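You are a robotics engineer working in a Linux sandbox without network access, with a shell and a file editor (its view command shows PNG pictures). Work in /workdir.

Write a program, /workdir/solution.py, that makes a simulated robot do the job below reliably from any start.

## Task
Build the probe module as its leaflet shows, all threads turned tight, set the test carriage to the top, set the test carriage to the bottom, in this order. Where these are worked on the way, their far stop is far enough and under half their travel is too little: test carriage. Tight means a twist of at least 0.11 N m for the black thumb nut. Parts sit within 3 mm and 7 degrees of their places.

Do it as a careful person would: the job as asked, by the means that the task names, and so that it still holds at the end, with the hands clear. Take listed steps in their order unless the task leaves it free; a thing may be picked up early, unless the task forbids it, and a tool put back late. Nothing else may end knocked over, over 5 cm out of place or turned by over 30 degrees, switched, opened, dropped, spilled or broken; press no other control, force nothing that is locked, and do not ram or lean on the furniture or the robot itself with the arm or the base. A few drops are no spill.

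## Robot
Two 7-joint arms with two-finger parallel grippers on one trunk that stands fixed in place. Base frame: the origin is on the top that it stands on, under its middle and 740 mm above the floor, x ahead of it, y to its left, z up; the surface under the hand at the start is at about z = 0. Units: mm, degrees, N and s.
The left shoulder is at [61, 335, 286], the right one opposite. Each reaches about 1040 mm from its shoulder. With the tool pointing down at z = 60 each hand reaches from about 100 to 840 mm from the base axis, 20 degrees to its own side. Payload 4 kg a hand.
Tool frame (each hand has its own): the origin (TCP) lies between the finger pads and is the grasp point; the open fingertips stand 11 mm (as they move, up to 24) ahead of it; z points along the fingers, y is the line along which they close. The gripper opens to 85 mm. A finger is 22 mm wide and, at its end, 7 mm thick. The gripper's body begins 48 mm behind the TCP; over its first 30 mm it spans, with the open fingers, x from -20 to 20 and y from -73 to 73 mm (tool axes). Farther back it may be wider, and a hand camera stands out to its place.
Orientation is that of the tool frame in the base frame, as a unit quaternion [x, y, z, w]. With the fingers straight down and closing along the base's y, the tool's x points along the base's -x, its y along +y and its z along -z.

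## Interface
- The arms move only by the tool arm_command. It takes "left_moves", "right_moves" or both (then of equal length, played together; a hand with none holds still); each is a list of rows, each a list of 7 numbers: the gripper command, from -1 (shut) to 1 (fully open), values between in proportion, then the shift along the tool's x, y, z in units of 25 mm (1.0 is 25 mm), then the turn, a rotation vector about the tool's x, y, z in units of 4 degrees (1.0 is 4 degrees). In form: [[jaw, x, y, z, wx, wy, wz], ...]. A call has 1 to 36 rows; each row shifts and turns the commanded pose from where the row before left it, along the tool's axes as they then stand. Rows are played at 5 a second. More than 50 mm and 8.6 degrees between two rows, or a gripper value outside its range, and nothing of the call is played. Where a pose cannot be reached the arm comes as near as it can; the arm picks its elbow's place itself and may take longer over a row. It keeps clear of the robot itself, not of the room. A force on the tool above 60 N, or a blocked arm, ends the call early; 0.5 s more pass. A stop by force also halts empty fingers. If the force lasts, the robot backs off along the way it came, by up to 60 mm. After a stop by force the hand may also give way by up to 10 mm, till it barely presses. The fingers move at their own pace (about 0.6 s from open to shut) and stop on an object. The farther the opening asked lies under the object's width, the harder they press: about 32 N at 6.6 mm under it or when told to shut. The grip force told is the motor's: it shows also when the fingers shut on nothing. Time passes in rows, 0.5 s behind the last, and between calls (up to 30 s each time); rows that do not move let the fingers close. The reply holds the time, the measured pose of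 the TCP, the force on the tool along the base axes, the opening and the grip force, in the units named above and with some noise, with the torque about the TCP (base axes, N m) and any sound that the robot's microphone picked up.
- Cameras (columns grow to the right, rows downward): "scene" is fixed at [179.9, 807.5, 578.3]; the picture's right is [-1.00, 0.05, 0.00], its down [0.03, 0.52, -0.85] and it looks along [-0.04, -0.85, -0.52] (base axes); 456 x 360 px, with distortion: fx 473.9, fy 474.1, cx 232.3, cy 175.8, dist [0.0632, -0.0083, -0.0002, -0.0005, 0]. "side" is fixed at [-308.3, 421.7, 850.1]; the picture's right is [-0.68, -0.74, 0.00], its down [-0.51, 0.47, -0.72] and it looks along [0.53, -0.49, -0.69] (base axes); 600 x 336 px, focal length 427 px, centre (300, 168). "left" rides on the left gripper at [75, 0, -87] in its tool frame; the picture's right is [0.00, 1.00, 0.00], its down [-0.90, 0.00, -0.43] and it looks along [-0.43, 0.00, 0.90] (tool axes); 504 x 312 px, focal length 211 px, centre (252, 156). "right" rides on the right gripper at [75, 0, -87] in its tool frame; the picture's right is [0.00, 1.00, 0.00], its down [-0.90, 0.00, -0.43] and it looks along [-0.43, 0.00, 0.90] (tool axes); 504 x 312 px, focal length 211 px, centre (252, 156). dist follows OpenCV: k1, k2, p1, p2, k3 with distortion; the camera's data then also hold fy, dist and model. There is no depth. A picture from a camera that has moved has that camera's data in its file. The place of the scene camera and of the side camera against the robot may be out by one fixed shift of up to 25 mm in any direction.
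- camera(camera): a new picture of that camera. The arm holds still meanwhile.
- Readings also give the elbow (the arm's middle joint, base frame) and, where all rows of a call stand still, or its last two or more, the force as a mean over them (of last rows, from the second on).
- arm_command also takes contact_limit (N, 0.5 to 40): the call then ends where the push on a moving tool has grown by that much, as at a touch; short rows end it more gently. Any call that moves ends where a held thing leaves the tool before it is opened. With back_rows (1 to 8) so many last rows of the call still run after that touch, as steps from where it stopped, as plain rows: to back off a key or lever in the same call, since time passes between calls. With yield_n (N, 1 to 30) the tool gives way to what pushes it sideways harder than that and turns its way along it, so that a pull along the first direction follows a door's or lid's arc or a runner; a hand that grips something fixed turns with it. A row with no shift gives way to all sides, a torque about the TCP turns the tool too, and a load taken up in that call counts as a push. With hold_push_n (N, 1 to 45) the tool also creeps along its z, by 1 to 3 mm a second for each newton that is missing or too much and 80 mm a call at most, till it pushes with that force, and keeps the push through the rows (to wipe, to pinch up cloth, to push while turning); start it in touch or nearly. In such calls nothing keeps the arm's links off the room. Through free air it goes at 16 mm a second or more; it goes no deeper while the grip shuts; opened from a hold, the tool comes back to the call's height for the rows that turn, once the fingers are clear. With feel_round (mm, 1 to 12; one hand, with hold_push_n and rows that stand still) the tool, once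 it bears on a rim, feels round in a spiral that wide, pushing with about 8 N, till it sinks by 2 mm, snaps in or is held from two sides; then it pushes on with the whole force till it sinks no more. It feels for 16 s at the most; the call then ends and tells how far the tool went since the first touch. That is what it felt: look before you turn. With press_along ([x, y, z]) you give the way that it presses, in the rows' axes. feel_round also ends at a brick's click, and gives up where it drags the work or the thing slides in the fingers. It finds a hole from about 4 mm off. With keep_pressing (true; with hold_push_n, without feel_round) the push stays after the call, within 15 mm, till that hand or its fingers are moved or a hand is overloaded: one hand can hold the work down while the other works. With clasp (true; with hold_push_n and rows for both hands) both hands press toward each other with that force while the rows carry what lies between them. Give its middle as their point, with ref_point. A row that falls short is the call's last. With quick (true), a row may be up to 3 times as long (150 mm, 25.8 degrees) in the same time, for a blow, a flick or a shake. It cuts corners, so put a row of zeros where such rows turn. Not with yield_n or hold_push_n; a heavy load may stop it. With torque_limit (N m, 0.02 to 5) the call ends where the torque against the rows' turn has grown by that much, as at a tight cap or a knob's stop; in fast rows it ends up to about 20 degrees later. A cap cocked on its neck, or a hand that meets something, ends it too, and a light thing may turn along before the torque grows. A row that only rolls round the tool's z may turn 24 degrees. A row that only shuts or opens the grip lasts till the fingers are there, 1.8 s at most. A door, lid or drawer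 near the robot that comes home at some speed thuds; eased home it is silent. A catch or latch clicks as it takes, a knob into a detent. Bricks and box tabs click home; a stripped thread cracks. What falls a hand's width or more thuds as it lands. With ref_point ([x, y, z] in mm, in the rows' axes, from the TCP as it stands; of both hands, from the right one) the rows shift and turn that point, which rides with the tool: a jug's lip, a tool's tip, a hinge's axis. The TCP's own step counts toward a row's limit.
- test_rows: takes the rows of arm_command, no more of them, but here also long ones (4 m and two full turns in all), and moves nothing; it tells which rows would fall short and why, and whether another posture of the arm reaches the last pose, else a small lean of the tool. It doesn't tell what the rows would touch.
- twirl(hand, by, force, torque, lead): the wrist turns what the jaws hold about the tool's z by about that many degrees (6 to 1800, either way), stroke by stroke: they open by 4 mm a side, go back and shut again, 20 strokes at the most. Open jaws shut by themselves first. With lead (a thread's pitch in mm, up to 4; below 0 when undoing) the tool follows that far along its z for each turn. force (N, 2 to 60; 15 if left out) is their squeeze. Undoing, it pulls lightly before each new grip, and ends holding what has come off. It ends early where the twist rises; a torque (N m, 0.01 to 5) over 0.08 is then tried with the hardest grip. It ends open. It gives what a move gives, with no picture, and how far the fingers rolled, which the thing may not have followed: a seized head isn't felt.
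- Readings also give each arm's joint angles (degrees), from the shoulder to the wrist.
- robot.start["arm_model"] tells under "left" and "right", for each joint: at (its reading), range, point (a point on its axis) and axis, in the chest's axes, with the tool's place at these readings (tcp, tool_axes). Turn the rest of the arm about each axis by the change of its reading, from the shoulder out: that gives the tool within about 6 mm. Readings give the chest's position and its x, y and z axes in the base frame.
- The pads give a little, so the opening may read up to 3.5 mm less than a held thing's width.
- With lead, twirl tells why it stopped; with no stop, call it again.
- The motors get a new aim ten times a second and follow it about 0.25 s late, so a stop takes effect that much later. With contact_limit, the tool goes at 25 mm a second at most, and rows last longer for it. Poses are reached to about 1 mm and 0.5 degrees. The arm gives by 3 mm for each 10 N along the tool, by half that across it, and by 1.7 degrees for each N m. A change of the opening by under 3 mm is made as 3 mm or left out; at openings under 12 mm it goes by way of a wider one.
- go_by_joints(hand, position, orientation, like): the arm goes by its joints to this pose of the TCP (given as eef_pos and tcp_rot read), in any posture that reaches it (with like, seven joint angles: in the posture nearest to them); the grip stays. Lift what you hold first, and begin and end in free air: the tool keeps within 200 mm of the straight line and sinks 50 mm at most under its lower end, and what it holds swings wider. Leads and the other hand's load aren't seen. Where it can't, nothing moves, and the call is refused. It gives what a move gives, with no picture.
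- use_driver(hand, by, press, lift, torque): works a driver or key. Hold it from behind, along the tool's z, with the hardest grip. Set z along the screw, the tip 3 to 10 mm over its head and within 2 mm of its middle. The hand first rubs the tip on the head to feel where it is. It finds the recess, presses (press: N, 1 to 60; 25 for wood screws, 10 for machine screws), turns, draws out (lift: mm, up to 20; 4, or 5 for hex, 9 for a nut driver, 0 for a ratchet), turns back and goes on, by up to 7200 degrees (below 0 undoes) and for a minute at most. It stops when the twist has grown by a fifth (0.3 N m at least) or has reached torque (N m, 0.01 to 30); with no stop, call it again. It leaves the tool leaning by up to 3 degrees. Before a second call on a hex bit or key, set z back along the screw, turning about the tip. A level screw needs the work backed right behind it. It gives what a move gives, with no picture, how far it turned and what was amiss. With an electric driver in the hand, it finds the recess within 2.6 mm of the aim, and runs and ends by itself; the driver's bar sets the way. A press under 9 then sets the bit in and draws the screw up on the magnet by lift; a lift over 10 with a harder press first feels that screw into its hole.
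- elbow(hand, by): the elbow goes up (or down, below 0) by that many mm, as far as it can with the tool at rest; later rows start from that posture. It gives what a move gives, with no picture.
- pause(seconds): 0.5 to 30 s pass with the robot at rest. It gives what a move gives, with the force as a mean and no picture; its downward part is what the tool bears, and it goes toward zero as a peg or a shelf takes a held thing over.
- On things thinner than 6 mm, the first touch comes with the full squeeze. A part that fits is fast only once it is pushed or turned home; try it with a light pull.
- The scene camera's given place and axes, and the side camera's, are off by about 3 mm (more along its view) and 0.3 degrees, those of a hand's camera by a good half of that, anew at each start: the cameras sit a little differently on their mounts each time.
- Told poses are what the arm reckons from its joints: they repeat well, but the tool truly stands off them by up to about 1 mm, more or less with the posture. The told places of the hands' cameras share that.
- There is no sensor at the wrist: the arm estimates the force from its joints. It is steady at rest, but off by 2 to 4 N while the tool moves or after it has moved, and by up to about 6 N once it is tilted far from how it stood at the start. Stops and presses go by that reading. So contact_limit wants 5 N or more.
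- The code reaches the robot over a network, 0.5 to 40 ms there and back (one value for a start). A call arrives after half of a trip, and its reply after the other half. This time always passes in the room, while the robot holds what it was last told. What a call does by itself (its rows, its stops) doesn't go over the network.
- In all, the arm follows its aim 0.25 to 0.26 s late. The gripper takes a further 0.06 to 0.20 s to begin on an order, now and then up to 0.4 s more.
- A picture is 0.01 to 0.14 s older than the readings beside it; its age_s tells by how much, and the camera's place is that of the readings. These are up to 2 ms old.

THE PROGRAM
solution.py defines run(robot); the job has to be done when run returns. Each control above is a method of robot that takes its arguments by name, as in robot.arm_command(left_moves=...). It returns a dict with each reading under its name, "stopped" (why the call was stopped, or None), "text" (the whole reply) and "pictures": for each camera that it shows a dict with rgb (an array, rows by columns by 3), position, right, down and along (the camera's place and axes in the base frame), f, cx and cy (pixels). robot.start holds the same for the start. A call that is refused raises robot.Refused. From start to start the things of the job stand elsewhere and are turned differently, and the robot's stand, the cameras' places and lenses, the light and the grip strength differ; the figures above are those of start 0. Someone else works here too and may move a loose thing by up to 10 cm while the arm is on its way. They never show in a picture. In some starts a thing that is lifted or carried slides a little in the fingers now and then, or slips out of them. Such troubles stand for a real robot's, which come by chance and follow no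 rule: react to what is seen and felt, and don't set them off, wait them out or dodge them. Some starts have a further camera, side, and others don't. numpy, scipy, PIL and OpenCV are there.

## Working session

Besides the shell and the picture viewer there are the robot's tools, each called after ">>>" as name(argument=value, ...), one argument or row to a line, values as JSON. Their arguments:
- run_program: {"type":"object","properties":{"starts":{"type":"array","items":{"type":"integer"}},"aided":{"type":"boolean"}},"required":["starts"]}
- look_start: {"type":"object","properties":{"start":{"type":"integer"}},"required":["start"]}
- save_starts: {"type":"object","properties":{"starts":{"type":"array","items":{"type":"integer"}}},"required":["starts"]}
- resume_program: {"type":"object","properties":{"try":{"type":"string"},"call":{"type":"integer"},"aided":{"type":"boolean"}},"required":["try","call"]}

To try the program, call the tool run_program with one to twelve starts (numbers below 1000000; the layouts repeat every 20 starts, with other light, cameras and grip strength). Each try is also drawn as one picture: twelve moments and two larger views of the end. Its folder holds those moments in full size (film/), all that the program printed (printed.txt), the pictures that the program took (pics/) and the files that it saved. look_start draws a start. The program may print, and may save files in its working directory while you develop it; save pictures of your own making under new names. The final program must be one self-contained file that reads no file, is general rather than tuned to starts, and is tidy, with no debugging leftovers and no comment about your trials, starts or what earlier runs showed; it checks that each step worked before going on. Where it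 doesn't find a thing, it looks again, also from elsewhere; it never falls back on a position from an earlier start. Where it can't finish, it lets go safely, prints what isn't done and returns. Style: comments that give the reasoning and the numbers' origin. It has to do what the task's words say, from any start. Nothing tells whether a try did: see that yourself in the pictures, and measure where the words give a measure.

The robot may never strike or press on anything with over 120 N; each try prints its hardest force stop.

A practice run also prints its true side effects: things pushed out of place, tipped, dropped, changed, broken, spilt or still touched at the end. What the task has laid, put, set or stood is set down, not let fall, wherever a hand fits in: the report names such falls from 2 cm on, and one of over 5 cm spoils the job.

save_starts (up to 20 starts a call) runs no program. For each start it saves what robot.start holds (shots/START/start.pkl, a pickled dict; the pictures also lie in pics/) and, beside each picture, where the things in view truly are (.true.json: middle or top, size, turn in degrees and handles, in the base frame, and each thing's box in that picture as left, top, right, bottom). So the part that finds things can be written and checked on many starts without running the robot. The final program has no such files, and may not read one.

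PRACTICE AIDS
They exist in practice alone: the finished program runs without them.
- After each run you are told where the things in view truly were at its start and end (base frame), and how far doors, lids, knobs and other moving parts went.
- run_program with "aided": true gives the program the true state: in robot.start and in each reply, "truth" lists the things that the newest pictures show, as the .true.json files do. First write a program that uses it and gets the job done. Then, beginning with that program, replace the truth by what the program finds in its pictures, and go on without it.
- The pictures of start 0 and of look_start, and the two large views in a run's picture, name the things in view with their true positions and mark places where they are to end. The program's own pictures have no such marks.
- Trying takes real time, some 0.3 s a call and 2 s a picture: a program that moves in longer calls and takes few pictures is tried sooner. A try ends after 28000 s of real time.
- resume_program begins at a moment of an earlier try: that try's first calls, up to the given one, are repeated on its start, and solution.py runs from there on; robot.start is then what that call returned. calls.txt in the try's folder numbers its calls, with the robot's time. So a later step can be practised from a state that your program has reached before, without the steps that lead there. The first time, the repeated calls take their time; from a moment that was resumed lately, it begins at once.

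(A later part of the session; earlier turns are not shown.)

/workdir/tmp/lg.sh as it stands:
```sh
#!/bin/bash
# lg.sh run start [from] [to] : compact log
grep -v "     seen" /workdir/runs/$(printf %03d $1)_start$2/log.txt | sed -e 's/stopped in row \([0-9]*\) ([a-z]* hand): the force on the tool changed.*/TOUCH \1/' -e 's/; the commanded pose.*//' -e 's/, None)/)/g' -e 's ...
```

>>> run_program(
  starts=[0,10],
  aided=true,
)

```text
start 0: the program ran to its end; ended at 878 s after 417 calls; force stops 1, the hardest at 66 N; side effects: none; picture: runs/024_start0/film.png
truly, at the start (base frame, mm): brass guide bush middle [92.0, 116.0, 10.0], turned -79.0 degrees; red probe plunger middle [244.0, 233.0, 28.0], turned -174.0 degrees; blue coil spring middle [250.0, 306.0, 17.0], turned 58.0 degrees; green sensor board middle [382.0, 229.0, 20.0], turned -67.0 degrees; small square motor middle [163.0, -124.0, 21.0], turned 91.0 degrees; spacer tube middle [135.0, -43.0, 29.0], turned -44.0 degrees; spacer tube middle [163.0, -208.0, 29.0], turned 21.0 degrees; white module cover middle [230.0, -303.0, 30.0], turned 149.0 degrees; yellow encoder wheel middle [302.0, -105.0, 6.0], turned 110.0 degrees; black thumb nut middle [355.0, 86.0, 7.0], turned 80.0 degrees; black thumb nut middle [300.0, -56.0, 7.0], turned -7.0 degrees; test carriage middle [365.0, 53.0, 63.0], slid to 0.0 (shut 0.0, open 150.0); probe module leaflet middle [584.0, -199.0, 133.0], turned -89.0 degrees; wooden parts holder middle [341.0, 212.0, 12.0], turned -67.0 degrees; purple motor driver middle [355.0, 355.0, 13.0], turned -90.0 degrees; yellow fuse module middle [285.0, 355.0, 14.0], turned -90.0 degrees
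truly, at the end (base frame, mm): brass guide bush middle [271.0, 55.0, 55.0], turned -110.0 degrees; green sensor board middle [292.0, 55.0, 75.0], turned -90.0 degrees; small square motor middle [316.0, 55.0, 76.0], turned 180.0 degrees; spacer tube middle [246.0, 55.0, 84.0], turned -14.0 degrees; spacer tube middle [344.0, 55.0, 84.0], turned 67.0 degrees; white module cover middle [295.0, 54.0, 86.0], turned 90.0 degrees; yellow encoder wheel middle [316.0, 55.0, 94.0], turned 139.0 degrees; black thumb nut middle [355.0, 86.0, 7.0], turned 80.0 degrees; black thumb nut middle [344.0, 55.0, 123.0], turned 172.0 degrees; test carriage middle [365.0, 53.0, 63.0], slid to -0.0 (shut 0.0, open 150.0)
truly, parts that move: test carriage slides from 0 (shut) to 150 (open) mm: 0 at the start, 0 to 0 on the way, -0 at the end
Stopped, because practice: the left arm was stopped: stopped (left hand): the force on the tool passed its limit at 66 N (the readings are from after the stop); the commanded pose is now the measured one. Not done: the thumb nut, the thumb nut, the carriage's run to the top and the bottom.

start 10: the program ran to its end; ended at 1139 s after 512 calls; force stops 0; side effects: none; picture: runs/024_start10/film.png
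truly, at the start (base frame, mm): brass guide bush middle [462.0, 151.0, 10.0], turned -166.0 degrees; red probe plunger middle [214.0, 277.0, 28.0], turned -95.0 degrees; blue coil spring middle [201.0, 78.0, 17.0], turned 51.0 degrees; green sensor board middle [396.0, 179.0, 20.0], turned -98.0 degrees; small square motor middle [319.0, -117.0, 21.0], turned -122.0 degrees; spacer tube middle [364.0, -199.0, 29.0], turned 146.0 degrees; spacer tube middle [336.0, -61.0, 29.0], turned 146.0 degrees; white module cover middle [127.0, -148.0, 30.0], turned 60.0 degrees; yellow encoder wheel middle [304.0, 118.0, 6.0], turned -125.0 degrees; black thumb nut middle [465.0, -62.0, 7.0], turned -174.0 degrees; black thumb nut middle [285.0, -243.0, 7.0], turned -43.0 degrees; test carriage middle [415.0, 53.0, 63.0], slid to 0.0 (shut 0.0, open 150.0); probe module leaflet middle [630.0, -221.0, 133.0], turned -90.0 degrees; wooden parts holder middle [353.0, 185.0, 12.0], turned -98.0 degrees; purple motor driver middle [405.0, 355.0, 13.0], turned -90.0 degrees; yellow fuse module middle [335.0, 355.0, 14.0], turned -90.0 degrees
truly, at the end (base frame, mm): brass guide bush middle [321.0, 55.0, 55.0], turned -135.0 degrees; red probe plunger middle [321.0, 55.0, 59.0], turned -95.0 degrees; green sensor board middle [340.0, 55.0, 75.0], turned -90.0 degrees; small square motor middle [366.0, 55.0, 76.0], turned 0.0 degrees; spacer tube middle [296.0, 55.0, 84.0], turned 146.0 degrees; spacer tube middle [394.0, 55.0, 84.0], turned 146.0 degrees; white module cover middle [346.0, 55.0, 86.0], turned 90.0 degrees; yellow encoder wheel middle [366.0, 55.0, 95.0], turned -48.0 degrees; black thumb nut middle [296.0, 55.0, 123.0], turned -70.0 degrees; black thumb nut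 middle [394.0, 55.0, 123.0], turned 29.0 degrees; test carriage middle [415.0, 53.0, 63.0], slid to 0.4 (shut 0.0, open 150.0)
truly, parts that move: test carriage slides from 0 (shut) to 150 (open) mm: 0 at the start, 0 to 150 on the way, 0.4 at the end
```

```bash
cd /workdir; W=230 tmp/lg.sh 24 0 | grep -v "big\|TOUCH\|ease\|in hand\| stand\|STEP" | sed -n '/PLAN enc/,$p' | head -100
```

```text
349#180] PLAN encoder wheel [302.9 -104.3 5.7] 0 0 0.74 right yaw -30 lean 0 open 35 cost 2.2 tipped None [43. 17. 0. 121. -0. 42. 107.] [([302, -105, 6], 0, 110.0)]
355#184] PLAN encoder wheel [302.5 -104.1 5.7] 0 0 0.83 right yaw -30 lean 0 open 35 cost 0.7 tipped None [43. 17. 0. 121. -0. 42. 107.] [([302, -105, 6], 0, 110.0)]
358#186] near 0.82 [0.09 0.2 ] [0.82] [302.7 -104.3 5.7] 0.0 -0.0 [([302, -105, 6], 0, 110.0)]
363#189] shut 20.4 31.6 [0.2 0.4 -0.2] [1.6 0.1 2. ]
363#190] grip [-0.2 0.1 0. ]
367#193] PLACE encoder wheel yaw 0 cost 1.4 [62. 25. 0. 100. -0. 54. 118.]
377#200] insert [0.5 0.6 1.5] [-1.3 -0.1 1.5]
379#201] press [0.6 0.8 1.2] [-3.6 -3.4 14.8]
391#211] touch [0.2 0.2 0.8] [0.2 -1.5 7.4]
391#212] > arm_command heard: snap
393#212] pressed [-0.1 0.1 -0.4] [-3.8 -7.4 28.9]
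395#213] resync [0.7 -0.2 -5.3]
400#218] CHECK encoder wheel [0. 0. 0.5] 0.73 0.73 else [0. 0. 12.] 0.27 [0.7 0. 0.3] right 30 [316.4 55.2 93.3] [([316, 55, 94], 0, 139.0)]
400#218] PLAN spacer tube [162.6 -205.3 29. ] 0 0 0.72 left yaw -45 lean 0 open 29 cost 8.0 tipped None [79. 38. -0. 76. 0. 66. 146.] [([163, -208, 29], 0, 21.0)]
422#225] PLAN spacer tube [161.7 -207. 29. ] 0 0 0.62 left yaw -45 lean 0 open 29 cost 1.4 tipped None [79. 38. -0. 76. 0. 66. 146.] [([163, -208, 29], 0, 21.0)]
426#227] near 0.61 [0.1] [0.63] [161.8 -207. 29. ] 0.0 -0.0 [([163, -208, 29], 0, 21.0)]
431#230] shut 14.7 31.2 [-0.1 0.4 -0.2] [-0.4 -2.3 2.1]
431#231] grip [1. 0. -0.]
435#234] PLACE spacer tube yaw 0 cost 1.5 [53. 12. 0. 113. -0. 55. 127.]
447#241] insert [-0.4 0.1 0.9] [-0.4 0.1 0.7]
449#242] press [-0.4 0. 0.8] [-1.3 1. 5.1]
459#250] CHECK spacer tube [0. 0. -0.5] 0.86 0.79 else [0.7 0. 23. ] 0.16 [0.2 0.1 0.1] left 30 [343.7 54.7 83.4] [([344, 55, 84], 0, 67.0)]
459#250] PLAN spacer tube [135.6 -41.5 29. ] 0 0 0.59 left yaw -30 lean 0 open 29 cost 1.1 tipped None [78. 19. 0. 110. -0. 51. 132.] [([135, -43, 29], 0, -44.0)]
463#253] PLAN spacer tube [134.3 -42.9 29. ] 0 0 0.64 left yaw -30 lean 0 open 29 cost 0.4 tipped None [79. 19. 0. 110. -0. 51. 132.] [([135, -43, 29], 0, -44.0)]
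466#255] near 0.66 [0.11] [0.7] [133.9 -43. 29. ] 0.0 0.0 [([135, -43, 29], 0, -44.0)]
471#258] shut 14.4 32.2 [-0.1 -0. 0. ] [-0.9 -0.3 0.3]
471#259] grip [1. -0.1 0. ]
475#262] PLACE spacer tube yaw 0 cost 0.8 [45. 17. 0. 107. -0. 56. 135.]
487#269] insert [-0.4 -0.1 0.9] [-2.2 -1.7 1.2]
489#270] press [-0.3 -0.2 0.9] [-2.6 -0.7 6.2]
497#277] CHECK spacer tube [0. 0. -0.5] 0.89 0.87 else [-0.7 0. 3. ] 0.14 [0.2 0.2 -0.1] left 30 [245.6 54.8 83.5] [([246, 55, 84], 0, -14.0)]
497#277] PLAN cover [230. -302.5 30.3] 0 60 0.71 left yaw 60 lean 0 open 70 cost 2.1 tipped None [75. 55. -0. 43. 0. 82. 45.] [([230, -303, 30], 0, 149.0)]
502#280] PLAN cover [229.9 -303.3 30.3] 0 59 0.93 left yaw 59 lean 0 open 70 cost 1.6 tipped None [75. 55. -0. 43. 0. 83. 46.] [([230, -303, 30], 0, 149.0)]
505#282] near 0.88 [0.] [0.96] [229.9 -303.2 30.3] 0.0 59.4 [([230, -303, 30], 0, 149.0)]
510#285] shut 56.1 32.0 [-0.1 0.1 0. ] [-1. 0. 0.5]
510#286] grip [-0.1 0. 0. ]
513#289] PLACE cover yaw 0 cost 2.3 [46. 17. 0. 107. -0. 56. 135.]
528#297] insert [0.3 -0.1 1.6] [-1.2 -2. 1.3]
530#298] press [0.4 -0.3 1.5] [-2.2 0. 7.9]
539#306] CHECK cover [-0.7 0. 0. ] 0.95 0.57 else [-0.7 0. 8. ] 0.37 [0. 0.7 -0.1] left 30 [294.5 54.7 84.4] [([295, 54, 86], 0, 90.0)]
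539#306] PLAN thumb nut [299.6 -55.8 7. ] 0 0 0.85 left yaw 30 lean 0 open 33 cost 5.7 tipped None [58. 30. 0. 99. -0. 52. 92.] [([300, -56, 7], 0, -7.0)]
556#309] PLAN thumb nut [299.1 -56.8 7. ] 0 0 0.86 left yaw 30 lean 0 open 33 cost 5.5 tipped None [58. 30. 0. 99. -0. 52. 92.] [([300, -56, 7], 0, -7.0)]
572#311] near 0.81 [] [0.76] [299.1 -56.8 7. ] 0.0 -0.0 [([300, -56, 7], 0, -7.0)]
577#314] shut 19.5 31.5 [0.1 -0. -0.1] [-0.7 -0.5 0. ]
577#315] grip [-0.2 0. -0. ]
581#318] PLACE thumb nut yaw 97 cost 11.0 [20. 20. -42. 116. 18. 50. 10.]
595#326] insert [-0.4 -0.3 8.7] [0.9 0.4 0.4]
598#327] nudge [-0.9 0.1 -0.5] [-2.7 0.7 6.5]
599#328] press [-0.9 0.1 -0.5] [-2.9 0.3 4.8]
602#332] > twirl fingers rolled: 120.0 | strokes: 2
610#332] twirl [-0.2 0.4 -0.3] -23 29.7 [-0.1 0.3 0. ]
613#335] > twirl fingers rolled: 120.0 | strokes: 2
621#335] twirl [-0.3 0.4 -0.2] -23 29.7 [0.4 1. -1.3]
624#338] > twirl fingers rolled: 120.0 | strokes: 2
632#338] twirl [-0.3 -0.3 -0.3] -23 29.7 [0.4 -1. 0. ]
635#341] > twirl fingers rolled: 120.0 | strokes: 2
643#341] twirl [0. 0. -0.4] -23 29.7 [-1.3 0.8 0.5]
646#344] > twirl fingers rolled: 120.0 | strokes: 2
654#344] twirl [-1. 0.4 -0.4] -23 29.7 [-0.2 -2.1 -0.4]
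657#347] > twirl fingers rolled: 120.0 | strokes: 2
665#347] twirl [-0.3 0.8 0.9] -23 29.7 [0. -0.8 -1.4]
668#350] > twirl fingers rolled: 120.0 | strokes: 2
676#350] twirl [-0.7 0.4 1.1] -23 29.7 [-1.3 -0.3 -0.8]
679#353] > twirl fingers rolled: 120.0 | strokes: 2
687#353] twirl [0.1 0.9 2. ] -23 29.7 [-2.1 -1. -0.7]
690#356] > twirl fingers rolled: 120.0 | strokes: 2
698#356] twirl [0. 0.3 2.9] -23 29.7 [-0.6 -0.8 -1. ]
701#359] > twirl fingers rolled: 120.0 | strokes: 2
709#359] twirl [0.2 0.1 2.7] -23 29.7 [-0.2 -0.6 -2. ]
713#362] > twirl fingers rolled: 120.0 | strokes: 2
721#362] twirl [-0.4 1.4 2.5] -22 29.7 [-1. 0.8 -0.3]
725#365] > twirl fingers rolled: 120.0 | strokes: 2
733#365] twirl [-0.5 0.4 2.1] -23 29.7 [-0.6 -2.1 -0.1]
736#368] > twirl fingers rolled: 120.0 | strokes: 2
744#368] twirl [-0.3 0.3 2.4] -22 29.7 [-0.5 0.7 -2.4]
747#371] > twirl fingers rolled: 120.0 | strokes: 2
755#371] twirl [-0.2 0.1 2.5] -23 29.7 [1.9 0. -1.1]
758#374] > twirl fingers rolled: 120.0 | strokes: 2
766#374] twirl [-0.2 0.9 2.8] -23 29.7 [-1.8 0.4 -1.3]
770#377] > twirl fingers rolled: 120.0 | strokes: 2
778#377] twirl [-0.6 1.1 2.7] -23 29.7 [-0.9 -0.7 0.1]
781#380] > twirl fingers rolled: 120.0 | strokes: 2
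789#380] twirl [-0.5 1.2 2.2] -22 29.7 [-2.2 -1.4 -1.8]
792#383] > twirl fingers rolled: 0.0 | strokes: 0 | stopped: the grip shut on nothing
794#383] twirl [-0.5 -0.2 7.4] 97 0.0 [0.3 -1.5 -2.1]
796#386] > twirl fingers rolled: 0.0 | strokes: 0 | stopped: the jaws are shut, and hold nothing
798#386] twirl [0.5 0. 7.4] 97 0.0 [-1.3 0.3 -2.7]
800#389] > twirl fingers rolled: 0.0 | strokes: 0 | stopped: the jaws are shut, and hold nothing
803#389] twirl [0. -0.1 7.6] 98 0.0 [-1.3 0.4 -2.7]
805#392] > twirl fingers rolled: 0.0 | strokes: 0 | stopped: the jaws are shut, and hold nothing
807#392] twirl [0. -0.1 7.6] 97 0.0 [-1.6 -0.1 -0.4]
809#395] > twirl fingers rolled: 0.0 | strokes: 0 | stopped: the jaws are shut, and hold nothing
812#395] twirl [0. -0.1 7.6] 98 0.0 [-1.2 0.2 -0.2]
814#398] > twirl fingers rolled: 0.0 | strokes: 0 | stopped: the jaws are shut, and hold nothing
816#398] twirl [0. -0.1 7.6] 97 0.0 [-1.1 -1.1 -0.9]
818#401] > twirl fingers rolled: 0.0 | strokes: 0 | stopped: the jaws are shut, and hold nothing
820#401] twirl [0.2 -0.1 7.4] 98 0.0 [-1.5 -0.9 0. ]
823#404] > twirl fingers rolled: 0.0 | strokes: 0 | stopped: the jaws are shut, and hold nothing
825#404] twirl [0.2 0.4 7.2] 97 0.0 [-1.5 0.9 0.5]
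827#407] > twirl fingers rolled: 0.0 | strokes: 0 | stopped: the jaws are shut, and hold nothing
```

```bash
cd /workdir; W=230 tmp/lg.sh 24 0 | tail -22;  W=230 tmp/lg.sh 24 10 | grep -v "big\|TOUCH\|ease\|in hand\| stand\|STEP" | sed -n '/PLAN thumb/,$p' | head -120; tail -2 runs/024_start*/log.txt
```

```text
807#392] twirl [0. -0.1 7.6] 97 0.0 [-1.6 -0.1 -0.4]
809#395] > twirl fingers rolled: 0.0 | strokes: 0 | stopped: the jaws are shut, and hold nothing
812#395] twirl [0. -0.1 7.6] 98 0.0 [-1.2 0.2 -0.2]
814#398] > twirl fingers rolled: 0.0 | strokes: 0 | stopped: the jaws are shut, and hold nothing
816#398] twirl [0. -0.1 7.6] 97 0.0 [-1.1 -1.1 -0.9]
818#401] > twirl fingers rolled: 0.0 | strokes: 0 | stopped: the jaws are shut, and hold nothing
820#401] twirl [0.2 -0.1 7.4] 98 0.0 [-1.5 -0.9 0. ]
823#404] > twirl fingers rolled: 0.0 | strokes: 0 | stopped: the jaws are shut, and hold nothing
825#404] twirl [0.2 0.4 7.2] 97 0.0 [-1.5 0.9 0.5]
827#407] > twirl fingers rolled: 0.0 | strokes: 0 | stopped: the jaws are shut, and hold nothing
829#407] twirl [-0.2 0.1 7.6] 98 0.0 [-1.5 -0.1 -1.5]
831#410] > twirl fingers rolled: 0.0 | strokes: 0 | stopped: the jaws are shut, and hold nothing
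834#410] twirl [-0.2 0. 7.6] 97 0.0 [1.1 0.1 -0.8]
836#412] TROUBLE the thumb nut does not come tight
838#413] PLAN thumb nut [354.6 86.4 7. ] 0 0 0.69 none [([355, 86, 7], 0, 80.0)]
838#413] INSPECT [355. 86. 7.] left -150 40 5.1
838#414] > go_by_joints stops so far: 1, the hardest at 66 N | stopped (left hand): the force on the tool passed its limit at 66 N (the readings are from after the stop)
870#414] TROUBLE the left arm was stopped: stopped (left hand): the force on the tool passed its limit at 66 N (the readings are from after the stop)
870#415] > arm_command stops so far: 1, the hardest at 66 N
872#416] > go_by_joints stops so far: 1, the hardest at 66 N
875#417] > go_by_joints stops so far: 1, the hardest at 66 N
878#417] END 3
559#322] PLAN thumb nut [285.3 -242.1 7. ] 0 0 0.94 left yaw -15 lean 0 open 33 cost 6.5 tipped None [68. 49. -0. 60. 0. 71. 127.] [([285, -243, 7], 0, -43.0)]
569#325] PLAN thumb nut [284.9 -242.3 7. ] 0 0 0.89 left yaw -15 lean 0 open 33 cost 6.3 tipped None [68. 49. -0. 60. 0. 71. 127.] [([285, -243, 7], 0, -43.0)]
577#327] near 0.86 [] [0.84] [284.7 -242.4 7. ] 0.0 0.0 [([285, -243, 7], 0, -43.0)]
582#330] shut 20.0 38.8 [0.1 0.4 -0.1] [0.5 0.2 1.4]
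582#331] grip [0.2 -0. 0. ]
586#334] PLACE thumb nut yaw 105 cost 12.8 [19. 23. -37. 110. 17. 52. 10.]
602#341] insert [-0.2 0.2 -0.4] [0. 1.9 4.1]
603#342] press [-0.2 0.2 -0.4] [-0.2 2.3 5.5]
606#346] > twirl fingers rolled: 120.0 | strokes: 2
614#346] twirl [-0.2 0.2 -0.2] -15 29.7 [0.9 0.5 1.7]
617#349] > twirl fingers rolled: 120.0 | strokes: 2
625#349] twirl [-0.1 0. -0.6] -15 29.7 [-0.1 1.1 0.9]
629#352] > twirl fingers rolled: 120.0 | strokes: 2
637#352] twirl [-0.3 0.8 -2.2] -15 29.7 [-0.3 0.5 0.9]
642#355] > twirl fingers rolled: 120.0 | strokes: 2
650#355] twirl [0.2 0.4 -2.5] -15 29.7 [-0.1 1.1 0.6]
652#358] > twirl fingers rolled: 120.0 | strokes: 2
660#358] twirl [-0.2 0. -2. ] -15 29.7 [-0.7 0.6 0.3]
663#361] > twirl fingers rolled: 120.0 | strokes: 2
671#361] twirl [0.4 0. -1.9] -15 29.7 [0.5 1. 0.5]
674#364] > twirl fingers rolled: 120.0 | strokes: 2
682#364] twirl [-0.4 -0.4 -1.8] -15 29.7 [0.9 2.2 1.7]
686#367] > twirl fingers rolled: 120.0 | strokes: 2
694#367] twirl [0.1 0.4 -2. ] -15 29.7 [0.4 1.7 1. ]
697#370] > twirl fingers rolled: 120.0 | strokes: 2
704#370] twirl [-0.2 0.2 -2.5] -15 29.7 [-0.7 0.7 0.6]
707#373] > twirl fingers rolled: 120.0 | strokes: 2
715#373] twirl [-0.2 0.1 -2.8] -15 29.7 [-0.2 0.6 1.3]
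718#376] > twirl fingers rolled: 120.0 | strokes: 2
726#376] twirl [0.5 0. -3.1] -15 29.7 [-0.5 1.5 1.6]
729#379] > twirl fingers rolled: 120.0 | strokes: 2
737#379] twirl [-0.1 0.2 -3. ] -15 29.7 [1. 0.4 0.9]
741#382] > twirl fingers rolled: 120.0 | strokes: 2
749#382] twirl [0.4 -0.1 -2.9] -15 29.7 [-0.7 0.4 0.9]
753#385] > twirl fingers rolled: 120.0 | strokes: 2
761#385] twirl [-0.1 0.3 -2.9] -15 29.7 [0.4 1.3 2.2]
764#388] > twirl fingers rolled: 120.0 | strokes: 2
772#388] twirl [0.7 0. -2.6] -15 29.7 [-0.4 2.1 1. ]
775#391] > twirl fingers rolled: 120.0 | strokes: 2
783#391] twirl [0. 0.2 -3. ] -15 29.7 [-0.2 1.9 1.5]
786#394] > twirl fingers rolled: 120.0 | strokes: 2
794#394] twirl [0.6 -0.1 -3.3] -15 29.7 [-0.2 1.5 0.9]
797#397] > twirl fingers rolled: 120.0 | strokes: 2
805#397] twirl [-0.4 0.3 -3.8] -15 29.7 [0.1 0.8 1.2]
808#400] > twirl fingers rolled: 37.0 | strokes: 2 | stopped: the twist at the wrist rose to the torque asked for
821#400] twirl [-0.1 0.7 -3.8] 98 29.7 [-1.2 0.9 0.9]
823#403] > twirl fingers rolled: 2.0 | strokes: 2 | stopped: the twist at the wrist rose to the torque asked for
834#403] twirl [0.2 -0.3 -4. ] 95 30.4 [1.4 0.9 0.5]
841#407] last stroke 99 19.6
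850#413] CHECK thumb nut [-0.7 0. -0.5] 0.89 0.87 else [0.7 0. 17. ] 0.25 [-0.1 0.6 -0. ] left 30 [394.2 54.9 122.8] [([394, 55, 123], 0, 28.0)]
850#413] PLAN thumb nut [466.1 -61.6 7. ] 0 0 0.79 left yaw 0 lean 0 open 33 cost 3.9 tipped None [44. 42. -0. 74. 0. 64. 136.] [([465, -62, 7], 0, -174.0)]
860#417] PLAN thumb nut [465.4 -61.2 7. ] 0 0 0.87 left yaw 0 lean 0 open 33 cost 3.5 tipped None [44. 42. -0. 74. 0. 64. 136.] [([465, -62, 7], 0, -174.0)]
867#419] near 0.83 [] [0.79] [465.1 -61.4 7. ] 0.0 0.0 [([465, -62, 7], 0, -174.0)]
872#422] shut 19.6 38.6 [-0.1 0.4 -0.2] [-0.6 1.1 1.4]
872#423] grip [0.1 0. -0. ]
875#426] PLACE thumb nut yaw 135 cost 5.7 [5. 35. -54. 101. 32. 61. -26.]
893#434] insert [0.4 -0.8 0.8] [-0.6 -0.1 1.6]
895#435] press [0.4 -0.8 0.8] [-1. 0.8 4.3]
898#439] > twirl fingers rolled: 180.0 | strokes: 2
907#439] twirl [-1.2 0.9 -0.2] -45 29.7 [1.1 1.5 2. ]
911#442] > twirl fingers rolled: 180.0 | strokes: 2
920#442] twirl [-1.1 1.1 -0.7] -45 30.4 [0.4 1.2 2.1]
925#445] > twirl fingers rolled: 180.0 | strokes: 2
934#445] twirl [-1.1 0.7 -1.3] -45 29.7 [0.1 1.3 1.7]
938#448] > twirl fingers rolled: 180.0 | strokes: 2
947#448] twirl [-0.6 1.6 -0.3] -45 29.7 [0.5 1.1 0.6]
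951#451] > twirl fingers rolled: 180.0 | strokes: 2
960#451] twirl [-1.6 1.3 -1.6] -45 29.7 [0.8 1.7 1.6]
964#454] > twirl fingers rolled: 180.0 | strokes: 2
973#454] twirl [-0.7 1. -1.8] -45 29.7 [0.1 1.2 2.6]
977#457] > twirl fingers rolled: 180.0 | strokes: 2
987#457] twirl [-1. 1.1 -2. ] -45 29.7 [0. 1.7 1.2]
990#460] > twirl fingers rolled: 180.0 | strokes: 2
1000#460] twirl [-1.7 1.4 -2.5] -45 29.7 [-0.1 0.3 1.3]
1004#463] > twirl fingers rolled: 180.0 | strokes: 2
1013#463] twirl [-1.1 1.2 -1.9] -45 29.2 [0. 0.4 0.8]
1017#466] > twirl fingers rolled: 180.0 | strokes: 2
1026#466] twirl [-1.5 1.5 -3.1] -45 29.7 [0.7 1.1 1.9]
1030#469] > twirl fingers rolled: 180.0 | strokes: 2
1039#469] twirl [-1.2 1.2 -3.1] -45 29.2 [0.2 1.6 1.5]
1043#472] > twirl fingers rolled: 180.0 | strokes: 2
1052#472] twirl [-1.3 1.1 -3.5] -45 29.2 [0.9 2.2 1.2]
1056#475] > twirl fingers rolled: 22.0 | strokes: 2 | stopped: the twist at the wrist rose to the torque asked for
1068#475] twirl [-0.7 0.3 -3.5] 97 29.2 [0.6 1.3 1.2]
1070#478] > twirl fingers rolled: 1.0 | strokes: 2 | stopped: the twist at the wrist rose to the torque asked for
1081#478] twirl [-0.5 0.2 -3.7] 128 30.4 [0. 1.6 0.5]
1084#482] > arm_command stopped in row 3 (left hand): the torque grew by the amount asked
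1085#482] last stroke 11 19.1
1094#488] CHECK thumb nut [-0.7 0. 0. ] 0.84 0.83 else [-0.7 0. 3. ] 0.37 [0.1 -0. 0.2] left 90 [296.4 55.5 122.1] [([296, 55, 123], 0, -70.0)]
1094#488] CARRIAGE (150, 0) left 90 10 [84. -67.7 66.2] 32 3.3 [48. 40. 0. 75. 7. 73. 39.]
1104#496] shut 16.1 [0.2 0. 0.3] [0.1 0.9 1.6]
1113#498] moved 149.7 True [0.9 -1.8 -6.3] 16.1
1113#499] truth [([415, 53, 213], None, None, 150.0)]
1124#502] moved 0.1 True [1. 0.6 -3.7] 16.1
1124#503] truth [([415, 53, 63], None, None, 0.4)]
1129#509] truth [([415, 53, 63], None, None, 0.4)]
1139#512] END 0tail: option used in invalid context -- 2
```

View /workdir/runs/024_start10/film.png

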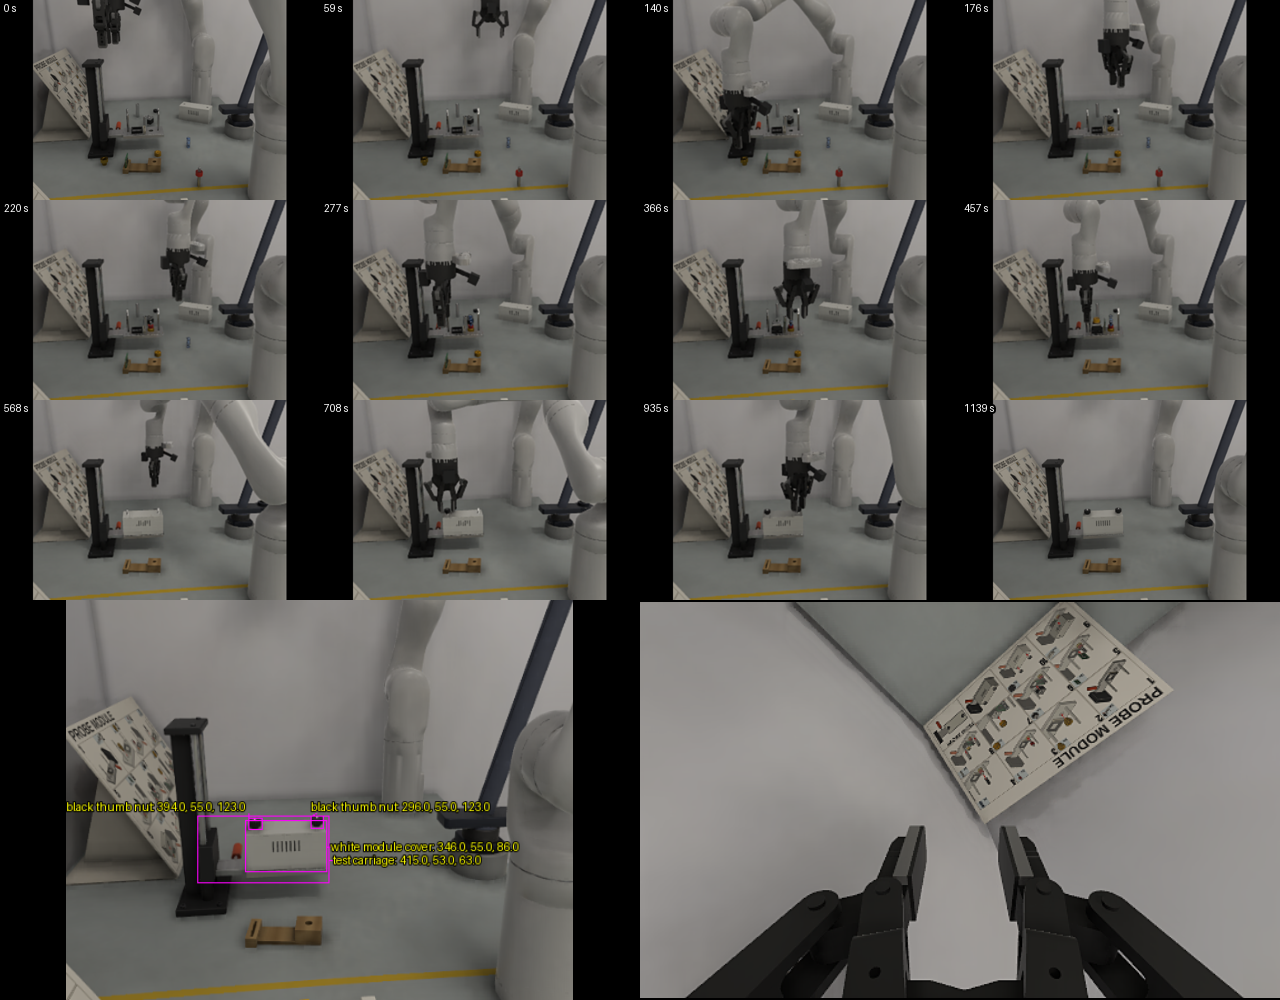

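```bash
cd /workdir; ls; ls dev tmp runs | head -120; wc -l dev/*.py
```

```text
dev
pics
runs
shots
solution.py
start0
tmp
dev:
arm.py
base0.py
build.py
chain.py
dbg.py
e1.py
e2.py
e3.py
e4.py
e5.py
e6.py
e7.py
e8.py
e9.py
ed.py
find.py
geom.py
head.py
job.py
kin.py
models.py
see.py
shape.py

runs:
002_start0
003_start0
004_start0
005_start0
006_start0
008_start0
009_start0
010_start0
011_start0
012_start0
013_start0
014_start0
015_start0
016_start0
017_start0
018_start0
018_start1
018_start10
018_start11
018_start2
018_start3
018_start4
018_start5
018_start6
018_start7
018_start8
018_start9
019_start12
019_start13
019_start14
019_start15
019_start16
019_start17
019_start18
019_start19
020_start0
021_start0
021_start10
022_start0
022_start10
023_start0
023_start10
024_start0
024_start10

tmp:
a.png
b.png
c.png
cal.py
crop.py
fake.py
geo.py
lg.sh
lib.py
log.txt
o1
o2
r1.pkl
r2.pkl
rect.py
sight0.pkl
sight1.pkl
sight10.pkl
sight11.pkl
sight12.pkl
sight13.pkl
sight14.pkl
sight15.pkl
sight16.pkl
sight17.pkl
sight18.pkl
sight19.pkl
sight2.pkl
sight3.pkl
sight4.pkl
sight5.pkl
sight6.pkl
sight7.pkl
sight8.pkl
sight9.pkl
stand.pkl
stand2.pkl
state_0.pkl
t1.py
t10.py
t11.py
t12.py
t13.py
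t14.py
t15.py
t16.py
t17.py
t18.py
   314 dev/arm.py
    45 dev/base0.py
     6 dev/build.py
    65 dev/chain.py
    46 dev/dbg.py
    13 dev/e1.py
    43 dev/e2.py
    29 dev/e3.py
    34 dev/e4.py
    10 dev/e5.py
   101 dev/e6.py
    13 dev/e7.py
    11 dev/e8.py
    15 dev/e9.py
     2 dev/ed.py
   274 dev/find.py
   226 dev/geom.py
    11 dev/head.py
   618 dev/job.py
    91 dev/kin.py
   136 dev/models.py
   192 dev/see.py
   136 dev/shape.py
  2431 total
```

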